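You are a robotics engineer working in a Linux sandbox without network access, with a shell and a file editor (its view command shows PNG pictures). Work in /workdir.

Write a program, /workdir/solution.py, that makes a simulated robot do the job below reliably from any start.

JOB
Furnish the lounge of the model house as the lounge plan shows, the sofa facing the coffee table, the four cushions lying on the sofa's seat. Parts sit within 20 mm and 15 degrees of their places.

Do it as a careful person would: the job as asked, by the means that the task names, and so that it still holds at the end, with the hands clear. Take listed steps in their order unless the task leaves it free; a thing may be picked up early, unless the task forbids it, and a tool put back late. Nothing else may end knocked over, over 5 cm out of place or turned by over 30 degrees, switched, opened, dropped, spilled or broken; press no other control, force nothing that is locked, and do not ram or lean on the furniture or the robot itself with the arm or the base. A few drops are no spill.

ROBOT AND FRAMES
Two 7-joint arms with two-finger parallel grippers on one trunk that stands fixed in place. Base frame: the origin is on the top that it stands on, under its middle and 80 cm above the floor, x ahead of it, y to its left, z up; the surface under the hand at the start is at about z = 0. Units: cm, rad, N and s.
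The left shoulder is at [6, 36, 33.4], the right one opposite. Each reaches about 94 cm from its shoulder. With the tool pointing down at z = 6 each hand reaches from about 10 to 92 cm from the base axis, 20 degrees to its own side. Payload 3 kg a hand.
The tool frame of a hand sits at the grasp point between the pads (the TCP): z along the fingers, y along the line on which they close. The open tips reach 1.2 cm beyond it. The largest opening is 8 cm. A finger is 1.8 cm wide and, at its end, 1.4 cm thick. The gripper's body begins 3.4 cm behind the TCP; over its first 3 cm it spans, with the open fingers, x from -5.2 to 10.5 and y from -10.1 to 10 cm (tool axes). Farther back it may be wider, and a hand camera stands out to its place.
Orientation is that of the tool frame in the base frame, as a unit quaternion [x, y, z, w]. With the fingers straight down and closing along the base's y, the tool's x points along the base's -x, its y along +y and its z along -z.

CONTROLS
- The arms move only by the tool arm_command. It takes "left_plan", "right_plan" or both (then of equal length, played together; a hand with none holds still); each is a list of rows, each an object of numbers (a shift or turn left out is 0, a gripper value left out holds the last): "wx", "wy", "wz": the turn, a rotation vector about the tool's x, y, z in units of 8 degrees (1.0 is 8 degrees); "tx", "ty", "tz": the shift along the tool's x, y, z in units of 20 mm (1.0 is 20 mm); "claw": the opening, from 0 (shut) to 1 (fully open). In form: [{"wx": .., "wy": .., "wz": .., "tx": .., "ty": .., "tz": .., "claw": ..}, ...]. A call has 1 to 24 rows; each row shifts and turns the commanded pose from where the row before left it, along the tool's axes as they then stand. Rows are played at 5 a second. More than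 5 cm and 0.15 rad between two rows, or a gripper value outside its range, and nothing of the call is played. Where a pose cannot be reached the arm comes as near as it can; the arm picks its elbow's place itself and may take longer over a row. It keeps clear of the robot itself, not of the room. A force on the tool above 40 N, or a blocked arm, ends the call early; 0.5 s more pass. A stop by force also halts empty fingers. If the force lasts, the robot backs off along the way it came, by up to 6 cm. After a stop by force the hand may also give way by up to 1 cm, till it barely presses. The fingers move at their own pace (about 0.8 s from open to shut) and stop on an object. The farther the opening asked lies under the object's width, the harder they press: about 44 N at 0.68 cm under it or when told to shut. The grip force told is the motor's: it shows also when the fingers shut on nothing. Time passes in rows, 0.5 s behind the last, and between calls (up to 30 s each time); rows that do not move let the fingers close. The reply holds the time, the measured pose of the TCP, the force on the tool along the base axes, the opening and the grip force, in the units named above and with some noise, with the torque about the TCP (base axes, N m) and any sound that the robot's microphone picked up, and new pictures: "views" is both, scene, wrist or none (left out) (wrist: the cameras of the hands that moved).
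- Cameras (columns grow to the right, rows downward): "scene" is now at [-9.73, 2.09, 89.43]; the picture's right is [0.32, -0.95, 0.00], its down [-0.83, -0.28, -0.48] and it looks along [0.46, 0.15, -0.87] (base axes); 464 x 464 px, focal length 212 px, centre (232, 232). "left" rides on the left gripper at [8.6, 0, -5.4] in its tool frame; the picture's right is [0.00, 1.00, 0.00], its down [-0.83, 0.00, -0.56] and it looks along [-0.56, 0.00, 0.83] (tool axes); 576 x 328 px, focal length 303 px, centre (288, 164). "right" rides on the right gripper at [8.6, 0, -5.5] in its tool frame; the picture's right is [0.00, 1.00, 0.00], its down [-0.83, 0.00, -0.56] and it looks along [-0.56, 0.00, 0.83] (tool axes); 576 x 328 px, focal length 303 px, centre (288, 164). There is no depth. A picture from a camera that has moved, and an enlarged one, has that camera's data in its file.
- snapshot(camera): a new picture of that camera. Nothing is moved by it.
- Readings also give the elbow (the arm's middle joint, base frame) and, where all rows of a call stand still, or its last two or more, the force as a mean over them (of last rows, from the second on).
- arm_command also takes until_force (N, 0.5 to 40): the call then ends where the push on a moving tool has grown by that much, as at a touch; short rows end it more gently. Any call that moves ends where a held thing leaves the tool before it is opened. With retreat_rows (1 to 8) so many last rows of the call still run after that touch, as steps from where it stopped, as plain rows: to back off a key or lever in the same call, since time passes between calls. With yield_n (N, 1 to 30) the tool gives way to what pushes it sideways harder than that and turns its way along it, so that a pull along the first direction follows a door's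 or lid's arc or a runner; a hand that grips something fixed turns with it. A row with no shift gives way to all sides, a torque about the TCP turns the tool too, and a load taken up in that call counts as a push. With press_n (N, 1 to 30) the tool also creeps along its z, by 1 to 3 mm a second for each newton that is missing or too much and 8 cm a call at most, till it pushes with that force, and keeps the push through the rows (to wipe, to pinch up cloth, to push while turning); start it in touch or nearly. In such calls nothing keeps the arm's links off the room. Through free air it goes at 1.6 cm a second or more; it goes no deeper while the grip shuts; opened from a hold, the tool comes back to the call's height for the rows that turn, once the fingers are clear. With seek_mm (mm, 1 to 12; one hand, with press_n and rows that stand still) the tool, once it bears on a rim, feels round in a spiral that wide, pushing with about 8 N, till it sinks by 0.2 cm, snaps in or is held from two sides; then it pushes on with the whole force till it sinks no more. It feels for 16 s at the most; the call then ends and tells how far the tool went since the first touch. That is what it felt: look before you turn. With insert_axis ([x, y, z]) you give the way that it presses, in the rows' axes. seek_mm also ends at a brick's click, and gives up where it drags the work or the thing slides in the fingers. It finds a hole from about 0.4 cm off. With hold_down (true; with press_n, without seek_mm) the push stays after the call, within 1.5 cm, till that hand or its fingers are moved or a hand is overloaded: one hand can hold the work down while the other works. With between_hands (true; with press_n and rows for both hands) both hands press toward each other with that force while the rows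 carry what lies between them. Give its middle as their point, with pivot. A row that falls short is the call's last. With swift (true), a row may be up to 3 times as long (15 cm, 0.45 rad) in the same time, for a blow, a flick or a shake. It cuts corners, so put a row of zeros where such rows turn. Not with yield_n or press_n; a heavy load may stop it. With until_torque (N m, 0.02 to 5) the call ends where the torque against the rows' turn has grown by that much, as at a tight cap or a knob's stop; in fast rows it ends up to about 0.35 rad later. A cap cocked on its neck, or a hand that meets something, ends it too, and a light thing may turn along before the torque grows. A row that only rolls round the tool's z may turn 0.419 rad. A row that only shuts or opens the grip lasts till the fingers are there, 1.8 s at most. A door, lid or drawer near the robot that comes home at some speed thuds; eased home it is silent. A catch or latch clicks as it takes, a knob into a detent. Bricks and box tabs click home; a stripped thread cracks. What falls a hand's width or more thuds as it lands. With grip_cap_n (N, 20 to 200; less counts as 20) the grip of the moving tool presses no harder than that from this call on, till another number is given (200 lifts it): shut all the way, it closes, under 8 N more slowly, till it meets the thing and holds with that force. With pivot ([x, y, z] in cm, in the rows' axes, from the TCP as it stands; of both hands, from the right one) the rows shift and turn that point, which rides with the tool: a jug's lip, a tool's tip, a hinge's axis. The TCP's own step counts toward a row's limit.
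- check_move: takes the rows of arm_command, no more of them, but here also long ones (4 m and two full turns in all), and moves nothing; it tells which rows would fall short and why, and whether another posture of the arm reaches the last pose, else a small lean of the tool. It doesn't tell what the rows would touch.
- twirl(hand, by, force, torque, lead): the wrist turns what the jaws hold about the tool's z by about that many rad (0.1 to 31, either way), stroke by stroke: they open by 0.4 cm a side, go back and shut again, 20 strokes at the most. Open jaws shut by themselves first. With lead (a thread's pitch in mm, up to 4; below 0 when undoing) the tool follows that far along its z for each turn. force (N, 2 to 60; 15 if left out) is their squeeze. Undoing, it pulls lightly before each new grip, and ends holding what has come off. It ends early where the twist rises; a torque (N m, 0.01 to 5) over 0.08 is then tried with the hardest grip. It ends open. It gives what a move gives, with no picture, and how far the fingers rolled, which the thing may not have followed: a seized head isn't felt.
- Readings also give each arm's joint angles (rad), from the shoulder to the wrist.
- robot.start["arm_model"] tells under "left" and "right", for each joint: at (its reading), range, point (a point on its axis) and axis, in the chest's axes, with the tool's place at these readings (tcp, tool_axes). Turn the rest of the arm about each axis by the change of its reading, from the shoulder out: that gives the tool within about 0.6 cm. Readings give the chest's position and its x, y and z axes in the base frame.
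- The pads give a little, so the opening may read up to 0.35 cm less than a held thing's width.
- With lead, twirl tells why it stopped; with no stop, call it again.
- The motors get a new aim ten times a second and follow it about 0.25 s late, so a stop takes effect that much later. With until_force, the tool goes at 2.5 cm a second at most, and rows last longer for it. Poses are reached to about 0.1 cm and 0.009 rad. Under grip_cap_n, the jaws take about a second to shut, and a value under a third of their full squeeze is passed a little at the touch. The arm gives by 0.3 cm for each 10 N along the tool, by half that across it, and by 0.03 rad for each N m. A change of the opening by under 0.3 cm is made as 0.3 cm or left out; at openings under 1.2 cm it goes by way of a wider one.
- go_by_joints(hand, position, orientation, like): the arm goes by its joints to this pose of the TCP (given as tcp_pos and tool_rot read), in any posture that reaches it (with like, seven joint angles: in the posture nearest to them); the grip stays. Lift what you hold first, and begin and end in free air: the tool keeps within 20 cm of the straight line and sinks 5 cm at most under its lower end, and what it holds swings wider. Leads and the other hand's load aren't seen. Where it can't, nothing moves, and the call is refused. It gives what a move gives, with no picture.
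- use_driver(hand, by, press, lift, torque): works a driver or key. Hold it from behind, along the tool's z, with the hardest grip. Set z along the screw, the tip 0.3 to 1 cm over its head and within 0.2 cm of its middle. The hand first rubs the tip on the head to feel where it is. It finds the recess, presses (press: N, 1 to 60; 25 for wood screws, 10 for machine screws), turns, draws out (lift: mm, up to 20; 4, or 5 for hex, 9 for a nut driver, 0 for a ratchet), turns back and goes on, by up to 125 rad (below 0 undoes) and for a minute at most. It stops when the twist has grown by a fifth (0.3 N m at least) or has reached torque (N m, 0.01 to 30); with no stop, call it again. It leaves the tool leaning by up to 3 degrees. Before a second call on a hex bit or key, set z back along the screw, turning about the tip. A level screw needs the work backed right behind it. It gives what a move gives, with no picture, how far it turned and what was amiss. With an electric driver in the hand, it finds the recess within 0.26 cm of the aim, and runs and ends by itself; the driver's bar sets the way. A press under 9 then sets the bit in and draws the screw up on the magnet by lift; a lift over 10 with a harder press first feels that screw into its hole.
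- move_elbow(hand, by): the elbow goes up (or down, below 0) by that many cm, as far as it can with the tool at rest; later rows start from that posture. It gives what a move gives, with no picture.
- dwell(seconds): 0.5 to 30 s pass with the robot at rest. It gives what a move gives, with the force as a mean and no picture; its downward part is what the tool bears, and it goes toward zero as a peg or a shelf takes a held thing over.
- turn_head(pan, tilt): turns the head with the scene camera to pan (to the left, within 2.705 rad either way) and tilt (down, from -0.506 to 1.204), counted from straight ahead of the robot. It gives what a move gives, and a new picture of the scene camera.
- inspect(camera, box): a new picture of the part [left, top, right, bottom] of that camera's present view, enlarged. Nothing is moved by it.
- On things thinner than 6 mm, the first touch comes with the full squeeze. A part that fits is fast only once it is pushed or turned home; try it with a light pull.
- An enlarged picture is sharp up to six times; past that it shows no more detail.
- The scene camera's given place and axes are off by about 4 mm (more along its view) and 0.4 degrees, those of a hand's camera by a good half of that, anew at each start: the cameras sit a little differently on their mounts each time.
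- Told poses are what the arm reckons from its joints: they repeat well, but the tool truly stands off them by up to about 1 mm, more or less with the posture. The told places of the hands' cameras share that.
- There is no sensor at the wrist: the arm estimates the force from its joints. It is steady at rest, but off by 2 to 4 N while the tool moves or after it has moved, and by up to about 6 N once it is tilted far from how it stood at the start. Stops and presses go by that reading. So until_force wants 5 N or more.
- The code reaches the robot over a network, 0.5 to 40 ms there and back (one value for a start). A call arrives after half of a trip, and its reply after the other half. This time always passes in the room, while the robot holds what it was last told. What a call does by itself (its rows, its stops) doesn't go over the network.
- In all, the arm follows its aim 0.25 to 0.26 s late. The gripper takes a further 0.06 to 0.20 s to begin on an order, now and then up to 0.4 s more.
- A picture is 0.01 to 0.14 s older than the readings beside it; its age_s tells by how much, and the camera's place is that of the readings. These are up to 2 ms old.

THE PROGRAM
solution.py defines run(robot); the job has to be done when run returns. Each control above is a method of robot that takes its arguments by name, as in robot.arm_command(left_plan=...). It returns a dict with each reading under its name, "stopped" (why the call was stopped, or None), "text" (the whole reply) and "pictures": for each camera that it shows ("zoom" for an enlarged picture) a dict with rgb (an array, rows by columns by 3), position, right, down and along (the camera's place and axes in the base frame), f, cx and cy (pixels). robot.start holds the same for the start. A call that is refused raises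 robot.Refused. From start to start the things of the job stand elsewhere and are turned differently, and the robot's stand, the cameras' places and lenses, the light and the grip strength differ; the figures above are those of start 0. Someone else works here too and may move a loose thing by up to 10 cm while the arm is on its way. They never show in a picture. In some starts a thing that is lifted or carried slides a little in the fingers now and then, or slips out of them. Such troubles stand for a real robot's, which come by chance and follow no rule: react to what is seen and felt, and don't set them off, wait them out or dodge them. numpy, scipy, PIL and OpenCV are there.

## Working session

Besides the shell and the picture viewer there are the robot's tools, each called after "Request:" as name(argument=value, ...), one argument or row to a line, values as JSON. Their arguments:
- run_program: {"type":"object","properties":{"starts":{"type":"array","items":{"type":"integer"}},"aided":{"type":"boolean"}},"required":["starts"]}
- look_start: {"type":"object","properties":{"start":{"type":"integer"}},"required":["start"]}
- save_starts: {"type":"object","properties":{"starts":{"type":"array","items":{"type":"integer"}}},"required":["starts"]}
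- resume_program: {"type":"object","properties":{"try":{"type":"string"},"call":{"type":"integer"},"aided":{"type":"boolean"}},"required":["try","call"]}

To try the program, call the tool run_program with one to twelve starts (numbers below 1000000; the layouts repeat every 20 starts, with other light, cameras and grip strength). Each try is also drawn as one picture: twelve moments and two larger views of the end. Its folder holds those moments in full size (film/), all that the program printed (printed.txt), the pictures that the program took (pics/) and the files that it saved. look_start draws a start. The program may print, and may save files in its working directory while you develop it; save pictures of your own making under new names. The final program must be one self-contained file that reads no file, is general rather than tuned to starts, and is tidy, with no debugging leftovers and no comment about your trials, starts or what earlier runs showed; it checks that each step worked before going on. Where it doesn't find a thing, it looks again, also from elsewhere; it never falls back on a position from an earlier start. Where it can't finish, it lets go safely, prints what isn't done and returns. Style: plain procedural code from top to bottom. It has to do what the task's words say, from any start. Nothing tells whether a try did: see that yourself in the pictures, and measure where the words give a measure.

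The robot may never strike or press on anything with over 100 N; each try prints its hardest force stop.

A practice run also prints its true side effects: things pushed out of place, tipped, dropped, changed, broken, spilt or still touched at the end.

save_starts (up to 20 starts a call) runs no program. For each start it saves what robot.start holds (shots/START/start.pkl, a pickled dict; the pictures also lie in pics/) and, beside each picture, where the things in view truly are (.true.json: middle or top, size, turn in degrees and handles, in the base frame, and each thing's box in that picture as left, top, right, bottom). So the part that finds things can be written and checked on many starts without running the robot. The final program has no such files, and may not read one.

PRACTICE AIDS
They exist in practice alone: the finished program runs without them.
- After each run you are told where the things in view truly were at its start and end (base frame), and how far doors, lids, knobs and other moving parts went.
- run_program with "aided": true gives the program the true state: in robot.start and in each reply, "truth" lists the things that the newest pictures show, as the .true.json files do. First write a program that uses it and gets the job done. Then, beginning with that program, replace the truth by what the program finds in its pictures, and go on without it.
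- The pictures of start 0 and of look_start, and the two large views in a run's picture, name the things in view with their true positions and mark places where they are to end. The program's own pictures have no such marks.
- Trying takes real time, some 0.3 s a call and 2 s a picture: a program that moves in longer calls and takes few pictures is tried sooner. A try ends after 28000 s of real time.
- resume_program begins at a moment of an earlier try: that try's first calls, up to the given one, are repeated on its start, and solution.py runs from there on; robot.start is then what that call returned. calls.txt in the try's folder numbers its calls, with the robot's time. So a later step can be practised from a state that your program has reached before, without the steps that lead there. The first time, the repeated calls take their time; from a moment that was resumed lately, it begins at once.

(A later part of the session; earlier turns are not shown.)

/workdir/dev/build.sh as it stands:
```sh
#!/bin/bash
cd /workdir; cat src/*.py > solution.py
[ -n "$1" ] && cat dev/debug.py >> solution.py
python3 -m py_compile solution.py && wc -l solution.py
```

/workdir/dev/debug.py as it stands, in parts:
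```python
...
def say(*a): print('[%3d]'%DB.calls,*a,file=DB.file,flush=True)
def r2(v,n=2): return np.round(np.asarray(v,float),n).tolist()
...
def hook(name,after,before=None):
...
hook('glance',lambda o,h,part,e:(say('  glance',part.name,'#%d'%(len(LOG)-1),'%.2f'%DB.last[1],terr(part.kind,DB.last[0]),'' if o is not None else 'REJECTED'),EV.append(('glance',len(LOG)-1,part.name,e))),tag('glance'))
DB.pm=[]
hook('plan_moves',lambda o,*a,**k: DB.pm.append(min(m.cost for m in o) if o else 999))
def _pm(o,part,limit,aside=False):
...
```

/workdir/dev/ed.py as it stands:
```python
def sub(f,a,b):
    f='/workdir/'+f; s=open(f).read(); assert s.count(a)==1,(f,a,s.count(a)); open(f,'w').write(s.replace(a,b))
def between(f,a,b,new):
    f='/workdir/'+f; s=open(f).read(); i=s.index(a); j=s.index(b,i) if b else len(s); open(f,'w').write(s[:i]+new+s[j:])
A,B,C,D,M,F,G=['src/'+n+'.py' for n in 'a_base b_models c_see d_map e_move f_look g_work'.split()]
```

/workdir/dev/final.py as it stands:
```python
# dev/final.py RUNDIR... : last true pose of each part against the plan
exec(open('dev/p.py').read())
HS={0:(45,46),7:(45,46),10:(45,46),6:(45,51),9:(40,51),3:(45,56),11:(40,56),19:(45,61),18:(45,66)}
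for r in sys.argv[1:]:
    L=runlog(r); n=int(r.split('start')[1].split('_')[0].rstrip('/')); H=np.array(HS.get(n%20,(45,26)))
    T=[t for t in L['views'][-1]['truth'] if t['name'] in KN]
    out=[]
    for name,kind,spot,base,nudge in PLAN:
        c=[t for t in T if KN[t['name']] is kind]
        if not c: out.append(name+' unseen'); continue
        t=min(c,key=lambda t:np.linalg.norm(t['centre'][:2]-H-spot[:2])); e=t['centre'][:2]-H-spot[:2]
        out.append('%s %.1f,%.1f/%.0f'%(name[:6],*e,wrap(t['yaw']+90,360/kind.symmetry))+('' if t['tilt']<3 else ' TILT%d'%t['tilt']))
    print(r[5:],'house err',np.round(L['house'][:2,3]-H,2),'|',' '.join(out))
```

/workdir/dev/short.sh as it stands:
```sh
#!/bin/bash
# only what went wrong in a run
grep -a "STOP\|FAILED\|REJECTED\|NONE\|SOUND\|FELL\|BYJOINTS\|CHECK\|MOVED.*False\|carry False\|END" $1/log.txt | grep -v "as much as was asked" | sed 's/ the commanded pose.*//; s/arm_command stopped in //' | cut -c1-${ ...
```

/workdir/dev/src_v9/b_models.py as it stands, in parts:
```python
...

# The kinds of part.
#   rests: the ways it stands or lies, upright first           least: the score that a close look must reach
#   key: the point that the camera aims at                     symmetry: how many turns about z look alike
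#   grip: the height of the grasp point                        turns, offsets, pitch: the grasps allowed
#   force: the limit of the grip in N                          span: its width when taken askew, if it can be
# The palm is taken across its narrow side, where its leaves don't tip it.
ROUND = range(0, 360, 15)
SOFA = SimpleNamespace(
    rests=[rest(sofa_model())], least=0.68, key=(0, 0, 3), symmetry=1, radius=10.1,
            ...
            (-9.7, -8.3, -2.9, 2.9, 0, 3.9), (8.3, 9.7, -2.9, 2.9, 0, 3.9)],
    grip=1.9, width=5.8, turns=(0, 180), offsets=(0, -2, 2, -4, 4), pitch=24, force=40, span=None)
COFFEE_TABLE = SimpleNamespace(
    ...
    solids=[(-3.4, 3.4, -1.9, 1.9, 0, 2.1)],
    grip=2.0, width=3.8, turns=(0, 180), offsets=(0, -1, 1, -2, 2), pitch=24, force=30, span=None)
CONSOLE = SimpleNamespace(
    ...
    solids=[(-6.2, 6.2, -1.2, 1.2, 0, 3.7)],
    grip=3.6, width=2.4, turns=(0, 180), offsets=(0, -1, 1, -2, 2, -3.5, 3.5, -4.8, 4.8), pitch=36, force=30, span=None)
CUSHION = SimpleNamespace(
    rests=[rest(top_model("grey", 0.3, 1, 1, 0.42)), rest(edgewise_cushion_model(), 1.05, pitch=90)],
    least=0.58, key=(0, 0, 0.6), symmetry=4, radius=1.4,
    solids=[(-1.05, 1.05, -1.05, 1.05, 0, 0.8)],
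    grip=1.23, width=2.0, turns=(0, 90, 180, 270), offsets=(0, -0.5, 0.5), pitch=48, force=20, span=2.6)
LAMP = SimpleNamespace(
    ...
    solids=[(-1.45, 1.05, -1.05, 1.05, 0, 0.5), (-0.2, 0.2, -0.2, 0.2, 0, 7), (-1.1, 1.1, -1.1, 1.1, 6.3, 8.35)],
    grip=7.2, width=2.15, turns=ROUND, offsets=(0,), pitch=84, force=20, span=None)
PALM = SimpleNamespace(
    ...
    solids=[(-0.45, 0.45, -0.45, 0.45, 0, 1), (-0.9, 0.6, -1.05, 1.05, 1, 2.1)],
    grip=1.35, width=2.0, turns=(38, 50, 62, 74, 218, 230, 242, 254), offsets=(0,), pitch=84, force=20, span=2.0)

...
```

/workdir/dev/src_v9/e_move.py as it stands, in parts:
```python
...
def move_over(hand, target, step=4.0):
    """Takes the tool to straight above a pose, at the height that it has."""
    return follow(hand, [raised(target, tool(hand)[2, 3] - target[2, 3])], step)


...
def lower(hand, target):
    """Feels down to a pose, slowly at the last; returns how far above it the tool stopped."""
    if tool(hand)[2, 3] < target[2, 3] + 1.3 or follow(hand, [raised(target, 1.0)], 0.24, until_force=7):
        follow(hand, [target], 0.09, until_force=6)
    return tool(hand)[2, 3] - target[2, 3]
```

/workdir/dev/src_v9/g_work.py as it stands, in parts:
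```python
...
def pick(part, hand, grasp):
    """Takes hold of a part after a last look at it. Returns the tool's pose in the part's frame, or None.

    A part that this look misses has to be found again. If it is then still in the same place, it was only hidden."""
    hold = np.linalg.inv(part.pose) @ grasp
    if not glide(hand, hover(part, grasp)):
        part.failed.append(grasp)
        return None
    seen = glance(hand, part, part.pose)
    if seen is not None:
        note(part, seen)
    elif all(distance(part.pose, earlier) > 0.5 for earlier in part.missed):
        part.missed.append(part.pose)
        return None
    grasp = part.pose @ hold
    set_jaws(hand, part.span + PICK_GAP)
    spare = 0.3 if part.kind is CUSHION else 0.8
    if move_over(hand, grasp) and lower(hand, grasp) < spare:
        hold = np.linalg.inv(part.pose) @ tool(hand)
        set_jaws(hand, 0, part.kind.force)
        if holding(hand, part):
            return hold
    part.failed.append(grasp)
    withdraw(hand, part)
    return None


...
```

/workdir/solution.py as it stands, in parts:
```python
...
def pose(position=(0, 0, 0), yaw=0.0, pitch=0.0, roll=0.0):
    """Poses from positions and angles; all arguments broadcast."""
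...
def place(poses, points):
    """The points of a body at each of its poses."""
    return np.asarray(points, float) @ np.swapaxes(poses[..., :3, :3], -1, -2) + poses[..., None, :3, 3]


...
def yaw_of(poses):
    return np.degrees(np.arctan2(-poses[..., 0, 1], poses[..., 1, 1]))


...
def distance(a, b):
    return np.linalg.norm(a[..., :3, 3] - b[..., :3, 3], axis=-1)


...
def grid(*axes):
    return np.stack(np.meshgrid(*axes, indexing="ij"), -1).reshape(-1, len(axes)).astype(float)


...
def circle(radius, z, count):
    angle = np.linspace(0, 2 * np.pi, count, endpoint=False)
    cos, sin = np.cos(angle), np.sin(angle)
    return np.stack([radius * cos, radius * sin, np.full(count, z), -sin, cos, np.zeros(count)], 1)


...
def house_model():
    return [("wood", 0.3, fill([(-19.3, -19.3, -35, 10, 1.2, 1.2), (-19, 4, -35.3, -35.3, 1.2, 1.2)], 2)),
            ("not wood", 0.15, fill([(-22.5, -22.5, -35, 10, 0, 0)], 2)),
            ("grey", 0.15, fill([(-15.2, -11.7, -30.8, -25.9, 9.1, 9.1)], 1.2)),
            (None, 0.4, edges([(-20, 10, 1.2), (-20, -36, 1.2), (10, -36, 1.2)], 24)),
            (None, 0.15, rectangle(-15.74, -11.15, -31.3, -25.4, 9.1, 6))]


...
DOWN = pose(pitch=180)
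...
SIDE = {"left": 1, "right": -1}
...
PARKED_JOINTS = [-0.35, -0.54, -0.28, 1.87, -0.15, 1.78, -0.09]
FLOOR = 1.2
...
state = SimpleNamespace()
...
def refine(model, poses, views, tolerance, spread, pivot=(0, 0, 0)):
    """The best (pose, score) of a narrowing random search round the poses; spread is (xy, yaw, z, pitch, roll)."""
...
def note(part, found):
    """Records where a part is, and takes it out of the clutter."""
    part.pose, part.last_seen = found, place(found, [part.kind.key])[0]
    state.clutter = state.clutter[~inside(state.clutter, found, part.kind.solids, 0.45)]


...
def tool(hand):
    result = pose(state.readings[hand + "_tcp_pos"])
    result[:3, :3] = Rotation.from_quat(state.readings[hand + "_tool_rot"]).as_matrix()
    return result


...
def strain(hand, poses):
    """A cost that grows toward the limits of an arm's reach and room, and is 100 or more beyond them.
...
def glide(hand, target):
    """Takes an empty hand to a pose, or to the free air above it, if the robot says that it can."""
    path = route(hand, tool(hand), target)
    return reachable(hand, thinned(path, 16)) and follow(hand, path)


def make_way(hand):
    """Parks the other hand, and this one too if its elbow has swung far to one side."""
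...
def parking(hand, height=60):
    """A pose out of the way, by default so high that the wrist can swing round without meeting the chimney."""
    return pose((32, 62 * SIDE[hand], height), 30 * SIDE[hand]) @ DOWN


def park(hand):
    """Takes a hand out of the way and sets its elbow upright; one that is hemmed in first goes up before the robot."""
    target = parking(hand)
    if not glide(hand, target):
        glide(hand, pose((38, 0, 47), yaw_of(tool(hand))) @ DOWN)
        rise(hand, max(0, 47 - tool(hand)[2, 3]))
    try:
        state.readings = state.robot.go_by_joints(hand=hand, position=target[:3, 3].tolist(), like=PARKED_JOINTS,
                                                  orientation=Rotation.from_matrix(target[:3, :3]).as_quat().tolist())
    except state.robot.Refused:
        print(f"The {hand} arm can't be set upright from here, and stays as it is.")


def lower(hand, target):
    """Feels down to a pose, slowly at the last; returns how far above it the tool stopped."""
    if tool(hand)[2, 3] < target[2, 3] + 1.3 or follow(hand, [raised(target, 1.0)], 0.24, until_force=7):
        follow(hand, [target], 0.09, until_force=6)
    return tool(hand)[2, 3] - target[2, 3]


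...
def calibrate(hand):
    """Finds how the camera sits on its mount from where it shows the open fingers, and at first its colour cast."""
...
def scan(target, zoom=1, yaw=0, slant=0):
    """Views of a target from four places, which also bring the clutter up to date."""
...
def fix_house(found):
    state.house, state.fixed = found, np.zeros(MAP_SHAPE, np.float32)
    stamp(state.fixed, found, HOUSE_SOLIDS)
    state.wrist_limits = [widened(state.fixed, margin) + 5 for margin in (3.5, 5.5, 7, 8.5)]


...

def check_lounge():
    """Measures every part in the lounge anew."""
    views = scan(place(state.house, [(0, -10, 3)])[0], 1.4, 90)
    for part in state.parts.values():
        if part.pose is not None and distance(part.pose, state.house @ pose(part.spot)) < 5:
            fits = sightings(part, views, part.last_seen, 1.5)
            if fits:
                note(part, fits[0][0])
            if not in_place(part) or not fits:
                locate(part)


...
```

View /workdir/v/a.png

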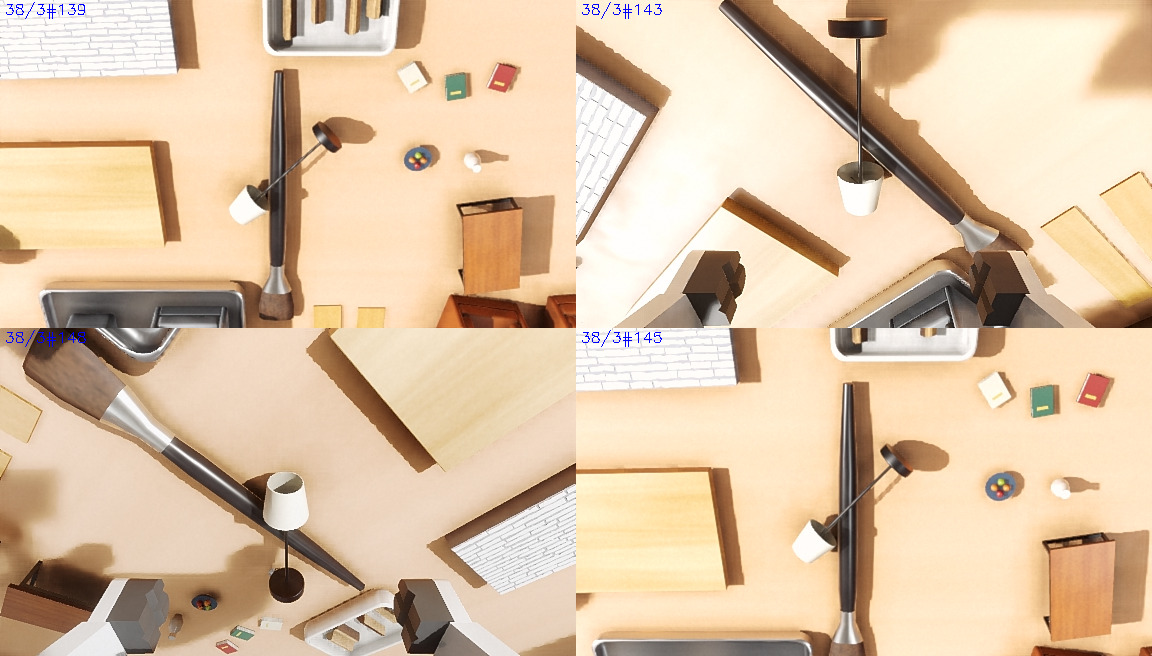

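```bash
cd /workdir && python3 - <<'E'
exec(open('dev/ed.py').read())
sub(G,'''    spare = 0.3 if part.kind is CUSHION else 0.8
    if move_over(hand, grasp) and lower(hand, grasp) < spare:''','''    if move_over(hand, grasp) and lower(hand, grasp) < part.kind.spare:''')
between(B,'# The kinds of part.','ROUND =','''# The kinds of part.
#   rests: the ways it stands or lies, upright first           least: the score that a close look must reach
#   key: the point that the camera aims at                     symmetry: how many turns about z look alike
#   grip: the height of the grasp point                        spare: how much higher it may be if a finger touches
#   turns, offsets, pitch: the grasps allowed                  force: the limit of the grip in N
#   width: across the grasp                                    span: its width when taken askew, if it can be
# The palm is taken across its narrow side, where its leaves don't tip it.
''')
sub(B,"    grip=1.9, width=5.8, turns=(0, 180), offsets=(0, -2, 2, -4, 4), pitch=24, force=40, span=None)","    grip=1.9, spare=0.8, turns=(0, 180), offsets=(0, -2, 2, -4, 4), pitch=24,\n    force=40, width=5.8, span=None)")
sub(B,"    grip=2.0, width=3.8, turns=(0, 180), offsets=(0, -1, 1, -2, 2), pitch=24, force=30, span=None)","    grip=2.0, spare=0.8, turns=(0, 180), offsets=(0, -1, 1, -2, 2), pitch=24,\n    force=30, width=3.8, span=None)")
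sub(B,"    grip=3.6, width=2.4, turns=(0, 180), offsets=(0, -1, 1, -2, 2, -3.5, 3.5, -4.8, 4.8), pitch=36, force=30, span=None)","    grip=3.6, spare=0.8, turns=(0, 180), offsets=(0, -1, 1, -2, 2, -3.5, 3.5, -4.8, 4.8), pitch=36,\n    force=30, width=2.4, span=None)")
sub(B,"    grip=1.23, width=2.0, turns=(0, 90, 180, 270), offsets=(0, -0.5, 0.5), pitch=48, force=20, span=2.6)","    grip=1.23, spare=0.3, turns=(0, 90, 180, 270), offsets=(0, -0.5, 0.5), pitch=48,\n    force=20, width=2.0, span=2.6)")
sub(B,"    grip=7.2, width=2.15, turns=ROUND, offsets=(0,), pitch=84, force=20, span=None)","    grip=7.2, spare=1.2, turns=ROUND, offsets=(0,), pitch=84,\n    force=20, width=2.15, span=None)")
sub(B,"    grip=1.35, width=2.0, turns=(38, 50, 62, 74, 218, 230, 242, 254), offsets=(0,), pitch=84, force=20, span=2.0)","    grip=1.35, spare=0.8, turns=(38, 50, 62, 74, 218, 230, 242, 254), offsets=(0,), pitch=84,\n    force=20, width=2.0, span=2.0)")
E
dev/build.sh debug; awk 'length>120' src/*.py; python3 dev/plantest.py 0 1 2 3 6 7 9 11 17 19 | cut -c1-170
```

```text
1278 solution.py
 0 lamp:l2 sofa:r9/24 c:l6 c:l3 c:l5 c:l7 tabl:l1 cons:l4 palm:l1 t 19
 1 lamp:r2 sofa:r1 (c 19) c:l8/12 c:l4 c:r9 tabl:l1 cons:l5^9 palm>:r10 palm:r1 c>:r16/12 c:r8 t 24
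 2 lamp:r2 sofa:r1 c:l8 c:r8 c:l4 c:l9 tabl:l1 cons:l4 palm:l1 t 19
 3 lamp:l2 sofa:l3 c:l4 c>:r7 c:l3 c:l6/12 c:l8/12 tabl:l2 cons:l6^9 palm:l4/12 t 22
 6 lamp:l2^9 sofa>:l9/12 sofa:l2 c:l4 c:l7 c:l5 c:l7 tabl:l1 cons:r8/12 palm:l1 t 22
 7 lamp:l2^9 sofa:r9/24 c>:r8 c:l4 c:l4 c:l5 c:l6 tabl:l8 cons:l5 palm:l1 t 21
 9 lamp>:r6 lamp:l2^9 sofa>:l21/24 sofa:l5 c:l4 c:l7 c:l7/12 c:l10/24 tabl:l3 cons:l6 palm:l3 t 24
11 lamp:l3/12 sofa>:l12/12 sofa:l4 c>:r8 c:l4 c>:r8 c:l4 c:l6 c:l8/12 tabl:l3 cons:l7 palm:l4 t 21
17 lamp:r5/12 sofa:r1 c:l9 c:l8 c:l4 c:l10 tabl:r1 cons:l4 palm:l1 t 17
19 lamp:l1 sofa:l2 c:l7 c>:r7 c:l3 c:l8/12 c>:r9 c:l5 tabl:l4 cons:l6 palm:l2 t 20
```

Request:
run_program(
  starts=[142,143,146,147,149,151],
  aided=true,
)

```text
start 142: the program ran to its end; ended at 780 s after 482 calls; force stops 0; side effects: none; picture: runs/039_start142/film.png
truly, at the start (base frame, cm): miniature grey sofa middle [30.0, 28.0, 3.2], turned 0.0 degrees; miniature cushion middle [47.5, -31.6, 0.6], turned -167.0 degrees; miniature console table middle [36.8, -12.8, 1.9], turned -91.0 degrees; miniature floor lamp middle [54.4, -26.4, 4.2], turned 108.0 degrees; miniature coffee table middle [39.8, -26.2, 1.1], turned -121.0 degrees; miniature box tree middle [59.7, 16.3, 12.8], turned -90.0 degrees; miniature armchair middle [48.0, -24.5, 1.8], turned -10.0 degrees; keep box lid middle [65.5, -35.0, 5.9], turned to -0.0 degrees (shut 0.0, open 105.0); floor veneer strip middle [52.0, -32.5, 0.1], turned 0.0 degrees; miniature armchair middle [47.5, -16.5, 1.8], turned 5.0 degrees; floor veneer strip middle [52.0, -35.7, 0.1], turned 2.0 degrees; soft dusting brush middle [37.5, -39.6, 0.5], turned -1.0 degrees; resin armchair print middle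 [48.5, -46.1, 2.2], turned 0.0 degrees; wooden keep box middle [66.0, -35.0, 2.8], turned -90.0 degrees; miniature rug middle [62.4, -18.8, 0.1], its own corners [[55.4, -13.4, 0.1], [55.3, -23.2, 0.1], [69.2, -24.0, 0.1], [69.3, -14.2, 0.1]], 100% lying open; miniature log middle [58.7, 17.0, 4.4], turned -90.0 degrees
truly, at the end (base frame, cm): miniature grey sofa middle [44.1, 16.0, 3.2], turned -90.0 degrees; miniature cushion middle [38.1, 17.5, 3.7], turned 89.0 degrees; miniature cushion middle [45.8, 17.3, 3.7], turned -90.0 degrees; miniature cushion middle [41.8, 17.4, 3.7], turned -1.0 degrees; miniature cushion middle [49.7, 17.4, 3.7], turned 90.0 degrees; miniature console table middle [43.9, 9.6, 3.1], turned -90.0 degrees; miniature potted palm middle [47.3, 9.8, 6.0], turned -89.0 degrees; miniature floor lamp middle [54.3, 9.3, 5.4], turned -94.0 degrees; miniature coffee table middle [44.0, 24.2, 2.3], turned -90.0 degrees
truly, parts that move: keep box lid turns from 0 (shut) to 105 (open) degrees: -0 at the start, -0 to -0 on the way, -0 at the end; engraver hood turns from 0 (shut) to 135 (open) degrees: -0 at the start, -0 to -0 on the way, -0 at the end; right work clamp turns from 0 (shut) to 90 (open) degrees: 90 at the start, 90 to 90 on the way, 90 at the end; curing box door turns from 0 (shut) to 115 (open) degrees: 0 at the start, 0 to 0 on the way, 0 at the end; miniature lamp switch slides from 0 (shut) to 4 (open) mm: 0 at the start, 0 to 0 on the way, 0 at the end
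The lounge is furnished as the plan shows.

start 143: the program ran to its end; ended at 877 s after 548 calls; force stops 0; side effects: none; picture: runs/039_start143/film.png
truly, at the start (base frame, cm): miniature grey sofa middle [30.0, 58.0, 3.2], turned 0.0 degrees; miniature console table middle [35.3, 14.4, 1.9], turned -84.0 degrees; miniature floor lamp middle [30.5, -5.2, 4.2], turned 108.0 degrees; miniature coffee table middle [39.9, 5.2, 1.1], turned -80.0 degrees; miniature box tree middle [59.7, 46.3, 12.8], turned -90.0 degrees; keep box lid middle [65.6, -5.0, 5.9], turned to -0.0 degrees (shut 0.0, open 105.0); miniature armchair middle [48.0, 5.5, 1.8], turned -10.0 degrees; miniature armchair middle [47.5, 13.5, 1.8], turned 5.0 degrees; model house middle [45.0, 56.0, 20.6], turned -90.0 degrees; miniature rug middle [62.4, 11.2, 0.1], its own corners [[55.4, 16.7, 0.1], [55.3, 6.8, 0.1], [69.2, 6.0, 0.1], [69.3, 15.8, 0.1]], 100% lying open; floor veneer strip middle [52.0, -2.5, 0.1], turned 0.0 degrees; wooden keep box middle [66.0, -5.0, 2.8], turned -90.0 degrees; floor veneer strip middle [52.0, -5.7, 0.1], turned 2.0 degrees; miniature log middle [58.9, 47.8, 4.7], turned -90.0 degrees; miniature log middle [59.0, 48.5, 4.4], turned -90.0 degrees; miniature log middle [58.7, 47.0, 4.4], turned -90.0 degrees
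truly, at the end (base frame, cm): miniature grey sofa middle [44.1, 45.9, 3.2], turned -90.0 degrees; miniature cushion middle [38.3, 47.5, 3.7], turned -91.0 degrees; miniature cushion middle [41.9, 47.3, 3.7], turned 0.0 degrees; miniature cushion middle [45.9, 47.3, 3.7], turned 0.0 degrees; miniature cushion middle [49.7, 47.3, 3.7], turned 179.0 degrees; miniature console table middle [43.9, 39.7, 3.1], turned -91.0 degrees; miniature potted palm middle [47.3, 39.6, 6.0], turned -94.0 degrees; miniature floor lamp middle [54.2, 39.4, 5.4], turned -86.0 degrees; miniature coffee table middle [44.0, 54.2, 2.3], turned -90.0 degrees
truly, parts that move: keep box lid turns from 0 (shut) to 105 (open) degrees: -0 at the start, -0 to -0 on the way, -0 at the end; curing box door turns from 0 (shut) to 115 (open) degrees: 0 at the start, 0 to 0 on the way, 0 at the end; miniature lamp switch slides from 0 (shut) to 4 (open) mm: -0 at the start, -0 to -0 on the way, -0 at the end
The lounge is furnished as the plan shows.

start 146: the program ran to its end; ended at 753 s after 468 calls; force stops 0; side effects: none; picture: runs/039_start146/film.png
truly, at the start (base frame, cm): miniature grey sofa middle [30.0, 53.0, 3.2], turned 0.0 degrees; miniature cushion middle [50.0, -5.6, 0.4], turned -24.0 degrees; miniature console table middle [30.6, 9.9, 1.9], turned -81.0 degrees; miniature floor lamp middle [23.4, -3.3, 4.2], turned 88.0 degrees; miniature coffee table middle [39.6, 3.4, 1.1], turned -105.0 degrees; miniature box tree middle [59.7, 41.3, 12.8], turned -90.0 degrees; miniature armchair middle [48.0, 0.5, 1.8], turned -10.0 degrees; model house middle [45.0, 51.0, 20.6], turned -90.0 degrees; miniature armchair middle [47.5, 8.5, 1.8],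 turned 5.0 degrees; keep box lid middle [65.6, -10.0, 5.9], turned to -0.0 degrees (shut 0.0, open 105.0); floor veneer strip middle [52.0, -7.5, 0.1], turned 0.0 degrees; floor veneer strip middle [52.0, -10.7, 0.1], turned 2.0 degrees; miniature log middle [58.9, 42.8, 4.7], turned -90.0 degrees; miniature log middle [58.7, 42.0, 4.4], turned -90.0 degrees; miniature log middle [59.0, 43.5, 4.4], turned -90.0 degrees; soft dusting brush middle [37.5, -14.6, 0.5], turned -1.0 degrees
truly, at the end (base frame, cm): miniature grey sofa middle [44.1, 40.9, 3.2], turned -90.0 degrees; miniature cushion middle [37.9, 42.2, 3.7], turned 0.0 degrees; miniature cushion middle [41.9, 42.3, 3.7], turned -91.0 degrees; miniature cushion middle [45.9, 42.2, 3.7], turned 90.0 degrees; miniature cushion middle [49.7, 42.0, 3.7], turned 90.0 degrees; miniature console table middle [43.9, 34.6, 3.1], turned 90.0 degrees; miniature potted palm middle [47.3, 34.5, 6.0], turned -91.0 degrees; miniature floor lamp middle [54.1, 34.2, 5.4], turned -90.0 degrees; miniature coffee table middle [43.9, 49.2, 2.3], turned -90.0 degrees
truly, parts that move: keep box lid turns from 0 (shut) to 105 (open) degrees: -0 at the start, -0 to -0 on the way, -0 at the end; curing box door turns from 0 (shut) to 115 (open) degrees: 0 at the start, 0 to 0 on the way, 0 at the end; miniature lamp switch slides from 0 (shut) to 4 (open) mm: 0 at the start, 0 to 0 on the way, 0 at the end
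The lounge is furnished as the plan shows.

start 147: the program ran to its end; ended at 645 s after 410 calls; force stops 0; side effects: none; picture: runs/039_start147/film.png
truly, at the start (base frame, cm): miniature grey sofa middle [30.0, 48.0, 3.2], turned 0.0 degrees; miniature console table middle [35.5, 5.6, 1.9], turned -90.0 degrees; miniature floor lamp middle [24.5, -0.6, 4.2], turned 58.0 degrees; miniature coffee table middle [33.8, 0.3, 1.1], turned -101.0 degrees; keep box lid middle [65.6, -15.0, 5.9], turned to -0.0 degrees (shut 0.0, open 105.0); miniature box tree middle [59.7, 36.3, 12.8], turned -90.0 degrees; miniature armchair middle [48.0, -4.5, 1.8], turned -10.0 degrees; floor veneer strip middle [52.0, -12.5, 0.1], turned 0.0 degrees; wooden keep box middle [66.0, -15.0, 2.8], turned -90.0 degrees; floor veneer strip middle [52.0, -15.7, 0.1], turned 2.0 degrees; miniature armchair middle [47.5, 3.5, 1.8], turned 5.0 degrees; miniature rug middle [62.4, 1.2, 0.1], its own corners [[55.4, 6.6, 0.1], [55.3, -3.2, 0.1], [69.2, -4.0, 0.1], [69.3, 5.8, 0.1]], 100% lying open; resin armchair print middle [48.5, -26.1, 2.2], turned 0.0 degrees; model house middle [45.0, 46.0, 20.6], turned -90.0 degrees; miniature log middle [58.9, 37.8, 4.7], turned -90.0 degrees; miniature log middle [58.7, 37.0, 4.4], turned -90.0 degrees
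truly, at the end (base frame, cm): miniature grey sofa middle [43.9, 35.7, 3.2], turned -89.0 degrees; miniature cushion middle [37.8, 37.2, 3.7], turned 180.0 degrees; miniature cushion middle [45.7, 37.1, 3.7], turned -90.0 degrees; miniature cushion middle [41.7, 37.0, 3.7], turned 91.0 degrees; miniature cushion middle [49.5, 37.2, 3.7], turned 1.0 degrees; miniature console table middle [43.9, 29.5, 3.1], turned -89.0 degrees; miniature potted palm middle [47.4, 29.5, 6.0], turned -90.0 degrees; miniature floor lamp middle [54.2, 28.9, 5.4], turned -89.0 degrees; miniature coffee table middle [43.9, 43.8, 2.3], turned -90.0 degrees
truly, parts that move: keep box lid turns from 0 (shut) to 105 (open) degrees: -0 at the start, -0 to -0 on the way, -0 at the end; curing box door turns from 0 (shut) to 115 (open) degrees: 0 at the start, 0 to 0 on the way, 0 at the end; miniature lamp switch slides from 0 (shut) to 4 (open) mm: 0 at the start, 0 to 0 on the way, -0 at the end
The lounge is furnished as the plan shows.

start 149: the program ran to its end; ended at 927 s after 595 calls; force stops 0; side effects: none; picture: runs/039_start149/film.png
truly, at the start (base frame, cm): miniature grey sofa middle [25.0, 53.0, 3.2], turned 0.0 degrees; miniature console table middle [30.8, 10.3, 1.9], turned -94.0 degrees; miniature floor lamp middle [20.6, 12.0, 4.2], turned 78.0 degrees; miniature coffee table middle [33.4, 2.3, 1.1], turned 84.0 degrees; miniature box tree middle [54.7, 41.3, 12.8], turned -90.0 degrees; model house middle [40.0, 51.0, 20.6], turned -90.0 degrees; miniature armchair middle [42.5, 8.5, 1.8], turned 5.0 degrees; keep box lid middle [60.6, -10.0, 5.9], turned to -0.0 degrees (shut 0.0, open 105.0); miniature armchair middle [43.0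, 0.5, 1.8], turned -10.0 degrees; miniature rug middle [57.4, 6.2, 0.1], its own corners [[50.4, 11.6, 0.1], [50.3, 1.8, 0.1], [64.2, 1.0, 0.1], [64.3, 10.8, 0.1]], 100% lying open; miniature log middle [53.9, 42.8, 4.7], turned -90.0 degrees; miniature log middle [54.0, 43.5, 4.4], turned -90.0 degrees; miniature log middle [53.7, 42.0, 4.4], turned -90.0 degrees; floor veneer strip middle [47.0, -7.5, 0.1], turned 0.0 degrees; wooden keep box middle [61.0, -10.0, 2.8], turned -90.0 degrees; miniature dining chair middle [40.9, 65.9, 3.5], turned -91.0 degrees
truly, at the end (base frame, cm): miniature grey sofa middle [39.0, 40.8, 3.2], turned -90.0 degrees; miniature cushion middle [33.3, 42.2, 3.7], turned 180.0 degrees; miniature cushion middle [41.0, 42.2, 3.7], turned 179.0 degrees; miniature cushion middle [36.9, 42.3, 3.7], turned -90.0 degrees; miniature cushion middle [44.8, 42.2, 3.7], turned -89.0 degrees; miniature console table middle [39.0, 34.4, 3.1], turned -90.0 degrees; miniature potted palm middle [42.6, 34.3, 6.0], turned -93.0 degrees; miniature floor lamp middle [49.2, 34.1, 5.4], turned -93.0 degrees; miniature coffee table middle [39.0, 49.0, 2.3], turned 90.0 degrees
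truly, parts that move: keep box lid turns from 0 (shut) to 105 (open) degrees: -0 at the start, -0 to -0 on the way, -0 at the end; curing box door turns from 0 (shut) to 115 (open) degrees: 0 at the start, 0 to 0 on the way, 0 at the end; miniature lamp switch slides from 0 (shut) to 4 (open) mm: 0 at the start, 0 to 0 on the way, 0 at the end
The lounge is furnished as the plan shows.

start 151: the program ran to its end; ended at 1195 s after 908 calls; force stops 0; side effects: none; picture: runs/039_start151/film.png
truly, at the start (base frame, cm): miniature grey sofa middle [25.0, 58.0, 3.2], turned 0.0 degrees; miniature console table middle [29.5, 15.3, 1.9], turned -105.0 degrees; miniature floor lamp middle [34.5, -5.3, 4.2], turned -74.0 degrees; miniature coffee table middle [35.0, 5.5, 1.1], turned -80.0 degrees; miniature box tree middle [54.7, 46.3, 12.8], turned -90.0 degrees; model house middle [40.0, 56.0, 20.6], turned -90.0 degrees; keep box lid middle [60.6, -5.0, 5.9], turned to -0.0 degrees (shut 0.0, open 105.0); miniature rug middle [57.4, 11.2, 0.1], its own corners [[50.4, 16.6, 0.1], [50.3, 6.8, 0.1], [64.2, 6.0, 0.1], [64.3, 15.8, 0.1]], 100% lying open; miniature log middle [53.9, 47.8, 4.7], turned -90.0 degrees; miniature log middle [53.7, 47.0, 4.4], turned -90.0 degrees; miniature log middle [54.0, 48.5, 4.4], turned -90.0 degrees; miniature log middle [53.7, 48.4, 3.5], turned -90.0 degrees; miniature log middle [54.0, 46.5, 3.4], turned -90.0 degrees; miniature armchair middle [42.5, 13.5, 1.8], turned 5.0 degrees; miniature log middle [53.9, 49.0, 3.4], turned -90.0 degrees; miniature armchair middle [43.0, 5.5, 1.8], turned -10.0 degrees
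truly, at the end (base frame, cm): miniature grey sofa middle [40.0, 46.2, 3.2], turned -90.0 degrees; miniature cushion middle [45.6, 47.6, 3.7], turned 0.0 degrees; miniature cushion middle [41.9, 47.5, 3.7], turned 90.0 degrees; miniature cushion middle [37.9, 47.5, 3.7], turned 91.0 degrees; miniature cushion middle [32.9, 47.3, 3.7], turned 91.0 degrees; miniature console table middle [38.9, 39.6, 3.1], turned -89.0 degrees; miniature potted palm middle [42.3, 39.7, 6.0], turned -89.0 degrees; miniature floor lamp middle [49.2, 39.3, 5.4], turned -91.0 degrees; miniature coffee table middle [39.0, 54.3, 2.3], turned -90.0 degrees
truly, parts that move: keep box lid turns from 0 (shut) to 105 (open) degrees: -0 at the start, -0 to -0 on the way, -0 at the end; curing box door turns from 0 (shut) to 115 (open) degrees: 0 at the start, 0 to 0 on the way, 0 at the end; miniature lamp switch slides from 0 (shut) to 4 (open) mm: 0 at the start, 0 to 0 on the way, 0 at the end; curing time dial turns from -60 (shut) to 60 (open) degrees: -60 at the start, -60 to -60 on the way, -60 at the end; curing box start button slides from 0 (shut) to 3 (open) mm: -0 at the start, -0 to -0 on the way, -0 at the end
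The lounge is furnished as the plan shows.
```

```bash
cd /workdir && cp -r src dev/src_v10 && python3 dev/final.py runs/039_* | cut -c1-200; for r in runs/039_*; do echo "== $r"; N=16 W=170 dev/short.sh $r; grep -a "ROOM" $r/log.txt; done
```

```text
039_start142 house err [-0.05  0.14] | lamp 0.0,0.1/-4 sofa 0.1,0.5/0 back b -0.1,1.2/0 back g -0.2,1.1/0 front  -0.2,1.2/-1 front  -0.1,1.3/-1 coffee 0.0,-0.0/0 consol -0.1,-0.8/0 palm -0.2,-0.6/1
039_start143 house err [-0.09  0.07] | lamp -0.0,0.2/4 sofa 0.1,0.4/0 back b -0.1,1.1/-1 back g -0.1,1.1/0 front  -0.1,1.1/0 TILT180 front  0.1,1.3/-1 coffee 0.0,0.0/0 consol -0.1,-0.7/-1 palm -0.2,-0
039_start146 house err [-0.03  0.04] | lamp -0.1,0.0/0 sofa 0.1,0.4/0 back b -0.1,0.8/0 back g -0.1,1.0/0 front  -0.1,1.1/-1 front  -0.3,1.0/0 coffee -0.1,0.0/0 consol -0.1,-0.8/0 palm -0.2,-0.9/-1
039_start147 house err [ 0.02 -0.06] | lamp -0.0,-0.3/1 sofa -0.1,0.2/1 back b -0.3,1.0/1 back g -0.3,0.9/0 front  -0.3,0.8/1 front  -0.4,1.0/0 coffee -0.1,-0.4/0 consol -0.1,-0.9/1 palm -0.1,-0.9/0
039_start149 house err [-0.03 -0.15] | lamp -0.0,-0.1/-3 sofa 0.0,0.3/0 back b -0.0,1.0/1 back g 0.0,1.0/-1 front  -0.1,1.1/0 front  0.1,1.0/0 coffee 0.0,-0.2/0 consol 0.0,-1.1/0 palm 0.1,-1.1/-3
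039_start151 house err [-0.04  0.18] | lamp -0.0,0.1/-1 sofa 1.0,0.7/0 back b 0.8,1.4/0 back g 0.9,1.3/0 front  0.9,1.3/1 front  -0.3,1.1/1 coffee 0.0,0.1/0 consol -0.1,-0.8/1 palm -0.2,-0.7/1
== runs/039_start142
[319]   pick FAILED w 7.94
[319] MOVED coffee table False t=585 clock 556
[353]  plan coffee table direct/via [19.5, 23.0] NONE
[482] END t=769 cpu=114 rss=297
== runs/039_start143
[165] MOVED back blue cushion False t=367 clock 282
[266] MOVED front grey cushion False t=494 clock 445
[292]    STOP row 18 (left hand): the held thing left the tool;
[292]   carry False w 0.0 at [42.9, 20.1, 6.6]
[297] MOVED front grey cushion False t=530 clock 493
[307]  plan front grey cushion direct/via [33.1, 35.6, 18.8] NONE
[441]    BYJOINTS left [32.16, 61.96, 60.08] [1.566, 0.611, -2.655, 1.862, 0.279, 1.82, -0.567]
[461]  plan front grey cushion direct/via [25.3, 28.3, 20.3] NONE
[501] MOVED front grey cushion False t=789 clock 811
[548] END t=838 cpu=130 rss=285
== runs/039_start146
[131] MOVED sofa False t=291 clock 222
[176]  plan back blue cushion direct/via [14.2, 12.6, 14.6] NONE
[388]    BYJOINTS left [31.88, 61.99, 60.0] [-1.497, -0.59, 0.44, 1.869, 0.248, 1.813, -0.539]
[419] MOVED back blue cushion False t=672 clock 679
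[468] END t=734 cpu=108 rss=305
== runs/039_start147
[245]  plan front blue cushion direct/via [13.6, 14.5, 18.6] NONE
[255]  plan coffee table direct/via [16.9, 20.1] NONE
[410] END t=703 cpu=113 rss=293
== runs/039_start149
[101] MOVED lamp False t=272 clock 172
[168] MOVED sofa False t=370 clock 280
[201] MOVED sofa False t=416 clock 334
[242]  plan back blue cushion direct/via [16.7, 11.8, 16.6] NONE
[319]  plan front blue cushion direct/via [13.5, 15.9, 20.7] NONE
[507] MOVED back blue cushion False t=792 clock 789
[595] END t=893 cpu=135 rss=355
== runs/039_start151
[165] MOVED back blue cushion False t=367 clock 277
[241] MOVED back grey cushion False t=475 clock 412
[245]    BYJOINTS right [31.86, -61.91, 60.15] [-2.461, 0.93, 2.449, 1.812, -0.611, 2.047, 0.436]
[315]    CHECK left_plan 16 rows (row 1: the arm would meet the robot's body; short by 1.6 cm and 0.0 rad; another posture of the arm reaches t
[316]    CHECK left_plan 16 rows (row 1: the arm would meet the robot's body; short by 1.0 cm and 0.0 rad; another posture of the arm reaches t
[317]    FELL SHORT left [36.8, 47.3, 9.9] of [36.8, 47.3, 47.0] elbows [-3.4, 62.99, 49.2] [-3.39, -34.89, 64.7] q [-2.197, 1.028, 1.503, 2.815, -1.449, 1.042, -0.986] [
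[318]    STOP go_by_joints stopped (left hand): the arm was blocked (hand on something outside);
[318]    BYJOINTS left [36.85, 47.31, 9.89] [-2.197, 1.028, 1.503, 2.815, -1.449, 1.042, -0.986]
[462]    BYJOINTS left [32.08, 62.25, 59.93] [-1.52, -0.586, 0.457, 1.862, 0.257, 1.813, -0.552]
[552]  plan sofa direct/via [138.8, 343.8] NONE
[562]  plan back grey cushion direct/via [135.6, 139.0, 44.0] NONE
[572]  plan front blue cushion direct/via [139.4, 144.4, 149.3] NONE
[582]  plan console direct/via [109.0, 113.8] NONE
[662]  plan sofa direct/via [138.3, 343.3] NONE
[672]  plan front blue cushion direct/via [139.4, 144.4, 149.3] NONE
[682]  plan console direct/via [109.3, 112.8] NONE
```

```bash
cd /workdir && grep -a "^\[2[89]\|^\[3[0-4]" runs/039_start151/log.txt | cut -c1-420 | head -40; sed -n 306,322p runs/039_start151/calls.txt; python3 dev/jumps.py runs/039_start151 | cut -c1-200 | head -20
```

```text
[282]   glance back grey cushion #59 0.73 err 0.11,0.03,-0.00 yaw -1 lean 0/0 
[282] MOVED back grey cushion True t=533 clock 491
[292]  scan [36.5, -0.1, 0.6] 2.0 0 views [60, 61, 62, 63]
[292]    search cushion 0.86 err 0.07,0.09,0.00 yaw 0 lean 0/0 tint 0.01; 0.53 err -0.42,-0.11,0.65 yaw 31 lean 90/0 tint 0.01; 0.52 err -0.56,-0.21,0.65 yaw 23 lean 90/0 tint 0.01; 0.48; 0.48
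[293]  plan front grey cushion direct/via [4.0, 7.0, 11.7] left pick [36.6, -0.0, 1.2] yaw -142 lean 0 drop [36.8, 47.3, 4.5] yaw -89 lean 0
[297]   glance front grey cushion #64 0.91 err 0.09,0.02,0.00 yaw -0 lean 0/0 
[301]   lower stop 0.04 F [0.0, 0.4, 1.7]
[302]   pick ok w 1.93
[305]   carry True w 1.93 at [36.6, 47.4, 6.7]
[308]   lower stop -0.06 F [0.5, 0.1, 0.5]
[314]   glance front grey cushion #65 0.84 err 0.08,0.13,-0.00 yaw -0 lean 0/0 
[314] MOVED front grey cushion True t=579 clock 546
[315]    CHECK left_plan 16 rows (row 1: the arm would meet the robot's body; short by 1.6 cm and 0.0 rad; another posture of the arm reaches t
[316]    CHECK left_plan 16 rows (row 1: the arm would meet the robot's body; short by 1.0 cm and 0.0 rad; another posture of the arm reaches t
[317]    FELL SHORT left [36.8, 47.3, 9.9] of [36.8, 47.3, 47.0] elbows [-3.4, 62.99, 49.2] [-3.39, -34.89, 64.7] q [-2.197, 1.028, 1.503, 2.815, -1.449, 1.042, -0.986] ["left hand out of reach, approached as far as the arm can: row 1 (row 1: the arm would meet the robot's body; short by 3.7 cm and 0.0 rad)"]
[318]    STOP go_by_joints stopped (left hand): the arm was blocked (hand on something outside); the commanded pose is now the measured one w [8.01, 8.01]
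[318]    BYJOINTS left [36.85, 47.31, 9.89] [-2.197, 1.028, 1.503, 2.815, -1.449, 1.042, -0.986]
[318]   PARKED ODD left [-1.47, 0.321, 0.97, 2.443, -0.592, 1.438, -0.735]
[329]  scan [20.1, 5.7, 0.6] 2.0 0 views [66, 67, 68, 69]
[329]    search cushion 0.91 err 0.08,0.14,0.00 yaw -0 lean 0/0 tint 0.15; 0.53 err -0.06,-0.42,0.65 yaw 23 lean 90/0 tint 0.10; 0.53 err -0.06,-0.65,0.65 yaw 8 lean 90/0 tint -0.20; 0.53 err -0.06,-0.65,0.65 yaw 8 lean 90/0 tint 0.12; 0.49; 0.45
[333]  plan front blue cushion direct/via [7.4, 10.1, 15.1] left pick [20.1, 5.7, 1.4] yaw -94 lean 12 drop [33.0, 47.3, 4.7] yaw 1 lean 12
[337]   glance front blue cushion #70 0.87 err 0.09,-0.01,0.00 yaw 0 lean 0/0 
[341]   lower stop 0.03 F [0.6, 0.2, 1.9]
[342]   pick ok w 1.96
[345]   carry True w 1.93 at [33.1, 47.3, 7.7]
[348]   lower stop 0.07 F [0.1, -0.6, 1.2]
306 535.7 s arm_command
307 537.0 s arm_command
308 539.9 s arm_command
309 540.8 s arm_command
310 542.1 s arm_command
311 543.7 s arm_command
312 544.4 s arm_command
313 545.5 s arm_command
314 545.5 s inspect
315 545.7 s check_move
316 545.8 s check_move
317 546.5 s arm_command
318 548.8 s go_by_joints
319 548.8 s check_move
320 554.2 s arm_command
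321 556.3 s arm_command
322 556.4 s check_move
039_start151 sofa c314-323 [38.9 45.9  3.2]->[40.  46.2  3.2] dyaw 0 tilt 0; lamp c314-323 [49.3 39.4  5.4]->[50.4 39.6  5.4] dyaw 0 tilt 0; model house c314-354 [40.  56.  20.6]->[41.1 56.3 20.6] dya
```

```bash
cd /workdir && python3 - <<'E'
exec(open('dev/ed.py').read())
between(M,'def park(','def lower(','''def park(hand):
    """Takes a hand out of the way and, once it is high above everything, sets its elbow upright.

    An arm that is folded up against the robot first steps aside to where it has more room, or goes up in the middle."""
    target, steps = parking(hand), pose(circle(8, 0, 12)[:, :3]) @ tool(hand)
    for detour in (*steps[np.argsort(strain(hand, steps))[:4]], pose((38, 0, 50), yaw_of(tool(hand))) @ DOWN):
        if glide(hand, target):
            break
        glide(hand, detour)
    if tool(hand)[2, 3] > 48:
        try:
            state.readings = state.robot.go_by_joints(
                hand=hand, position=target[:3, 3].tolist(), like=PARKED_JOINTS,
                orientation=Rotation.from_matrix(target[:3, :3]).as_quat().tolist())
        except state.robot.Refused:
            print(f"The {hand} arm can't be set upright from here, and stays as it is.")


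''')
sub(G,'''def check_lounge():
    """Measures every part in the lounge anew."""
''','''def check_house():
    """Follows the house if it has been shifted, for it stands loose on the bench."""
    views = scan(place(state.house, [(-11, -24, FLOOR)])[0])
    if views:
        seeds = pose(grid(*[np.arange(-6, 6.1, 0.4)] * 2, [0])) @ state.house
        found, score = refine(house_model(), seeds, views, 0.4, (0.3, 0.7, 0, 0, 0), (-11, -24, 0))
        if score > 0.6 and distance(found, state.house) > 0.5:
            fix_house(found)


def check_lounge():
    """Measures every part in the lounge anew."""
''')
sub(G,'''        check_lounge()
''','''        check_house()
        check_lounge()
''')
sub('dev/debug.py',"DB.pm=[]\n","hook('check_house',lambda o: say('HOUSE CHECK %.2f'%DB.last[1],r2(DB.last[0][:3,3]),r2(yaw_of(DB.last[0])),'was',r2(state.house[:3,3]),r2(yaw_of(state.house))))\nDB.pm=[]\n")
E
cat > dev/seed2.py <<'E'

# ======== practice only: what the program knew at 039_start151 call 314
def get_ready():
    for h in SIDE: calibrate(h)
def find_house(): return pose((39.96,56.18,0))
def survey(yaw):
    for n,p in (('sofa',(38.9,45.9,1.2)),('lamp',(49.3,39.4,1.2))): note(state.parts[n],pose(p))
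def furnish():
    make_way('left'); say('AFTER',r2(tool('left')[:3,3]),state.readings['left_joint angles'])
    for k in range(2): check_house(); fix_house(pose((38.6,57,0),2))
    say([ (t['name'],t['centre']) for t in DB.truth if t['name'] in('model house','miniature grey sofa')])
hook('glide',lambda o,h,t: say('glide',h,o,r2(t[:3,3],1),r2(tool(h)[:3,3],1),state.readings[h+'_elbow']))
E
dev/build.sh debug; cat dev/seed2.py >> solution.py; awk 'length>120' src/*.py; grep -a -h "CHECK" runs/03[0-9]*/log.txt | sed 's/^.*CHECK//' | cut -c1-70 | sed 's/[0-9]* rows//; s/row [0-9]*//; s/short by.*//' | sort | uniq -c | sort -rn | head
```

```text
1295 solution.py
     11  left_plan  (: the arm would meet the other arm; 
      7  left_plan  (: joint 1, 6, 7 at its end (1 is at the shoul
      6  right_plan  (: joint 5, 6 at its end (1 is at the shoulde
      5  right_plan  (: joint 5, 6 at its end (1 is at the shoulder
      4  left_plan  (: the arm would meet the robot's body; short 
      2  left_plan  (: the arm would meet the robot's body; short
```

Request:
resume_program(
  try="039_start151",
  call=314,
  aided=true,
)

```text
start 151: the program ran to its end; ended at 582 s after 34 calls; force stops 0; side effects: none; picture: runs/040_start151/film.png
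truly, at the start (base frame, cm): miniature grey sofa middle [25.0, 58.0, 3.2], turned 0.0 degrees; miniature console table middle [29.5, 15.3, 1.9], turned -105.0 degrees; miniature floor lamp middle [34.5, -5.3, 4.2], turned -74.0 degrees; miniature coffee table middle [35.0, 5.5, 1.1], turned -80.0 degrees; miniature box tree middle [54.7, 46.3, 12.8], turned -90.0 degrees; model house middle [40.0, 56.0, 20.6], turned -90.0 degrees; keep box lid middle [60.6, -5.0, 5.9], turned to -0.0 degrees (shut 0.0, open 105.0); miniature rug middle [57.4, 11.2, 0.1], its own corners [[50.4, 16.6, 0.1], [50.3, 6.8, 0.1], [64.2, 6.0, 0.1], [64.3, 15.8, 0.1]], 100% lying open; miniature log middle [53.9, 47.8, 4.7], turned -90.0 degrees; miniature log middle [53.7, 47.0, 4.4], turned -90.0 degrees; miniature log middle [54.0, 48.5, 4.4], turned -90.0 degrees; miniature log middle [53.7, 48.4, 3.5], turned -90.0 degrees; miniature log middle [54.0, 46.5, 3.4], turned -90.0 degrees; miniature armchair middle [42.5, 13.5, 1.8], turned 5.0 degrees; miniature log middle [53.9, 49.0, 3.4], turned -90.0 degrees; miniature armchair middle [43.0, 5.5, 1.8], turned -10.0 degrees
truly, at the end (base frame, cm): miniature grey sofa middle [38.9, 45.9, 3.2], turned -90.0 degrees; miniature cushion middle [44.5, 47.3, 3.7], turned 0.0 degrees; miniature cushion middle [40.8, 47.3, 3.7], turned 91.0 degrees; miniature cushion middle [36.8, 47.2, 3.7], turned 91.0 degrees; miniature cushion middle [20.0, 5.6, 0.4], turned -4.0 degrees; miniature console table middle [29.5, 15.3, 1.9], turned -105.0 degrees; miniature potted palm middle [25.8, 9.4, 1.1], turned -21.0 degrees; miniature floor lamp middle [49.3, 39.4, 5.4], turned -94.0 degrees; miniature coffee table middle [35.0, 5.5, 1.1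], turned -80.0 degrees
truly, parts that move: keep box lid turns from 0 (shut) to 105 (open) degrees: -0 at the start, -0 to -0 on the way, -0 at the end; curing box door turns from 0 (shut) to 115 (open) degrees: 0 at the start, 0 to 0 on the way, 0 at the end; curing time dial turns from -60 (shut) to 60 (open) degrees: -60 at the start, -60 to -60 on the way, -60 at the end
Not done: lamp, sofa, back blue cushion, back grey cushion, front grey cushion, front blue cushion, coffee table, console, palm
```

```bash
cd /workdir && cut -c1-220 runs/040_start151/log.txt
```

```text
[  1] calib left [-0.09, 0.06, -0.08] True
[  2] calib right [-0.01, -0.2, -0.25] True
[  2] house [39.96, 56.18, 0.0] -0.0
[  3]    CHECK left_plan 16 rows (row 1: the arm would meet the robot's body; short by 1.6 cm and 0.0 rad; another posture of the arm reaches t
[  3] glide left False [32.0, 62.0, 60.0] [36.8, 47.3, 9.9] [-3.4, 63.0, 49.2]
[  5] glide left True [44.8, 47.3, 9.9] [44.7, 47.3, 41.0] [-0.01, 61.52, 52.91]
[  7] glide left True [32.0, 62.0, 60.0] [32.0, 62.0, 59.9] [-7.71, 53.39, 57.49]
[  8]    BYJOINTS left [31.99, 61.99, 59.92] [-2.478, 0.927, 2.449, 1.826, -0.607, 2.026, 0.424]
[  8] AFTER [32.0, 61.94, 59.96] [-0.353, -0.536, -0.278, 1.876, -0.145, 1.782, -0.099]
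[ 10] glide left True [33.0, 32.2, 24.9] [33.0, 32.1, 24.9] [2.92, 34.82, 65.89]
[ 18]  scan [29.0, 32.2, 1.2] 1 0 views [2, 3, 4, 5]
[ 18] HOUSE CHECK 0.93 [40.13, 56.21, 0.0] 0.06 was [39.96, 56.18, 0.0] -0.0
[ 18] house [38.6, 57.0, 0.0] 2.0
[ 20] glide left True [32.5, 32.6, 24.9] [32.4, 32.6, 24.9] [2.39, 35.0, 65.81]
[ 28]  scan [28.4, 32.6, 1.2] 1 0 views [6, 7, 8, 9]
[ 28] house [40.1, 56.24, 0.0] 0.08
[ 28] HOUSE CHECK 0.93 [40.1, 56.24, 0.0] 0.08 was [40.1, 56.24, 0.0] 0.08
[ 28] house [38.6, 57.0, 0.0] 2.0
[ 28] [('miniature grey sofa', [38.9, 45.9, 3.2]), ('model house', [40.0, 56.0, 20.6])]
[ 30] glide left True [32.0, 62.0, 60.0] [31.8, 62.3, 59.8] [-3.9, 35.6, 64.5]
[ 33] glide right True [32.0, -62.0, 60.0] [32.0, -62.0, 60.0] [-3.49, -34.8, 64.59]
[ 34] END t=385 cpu=4 rss=196
```

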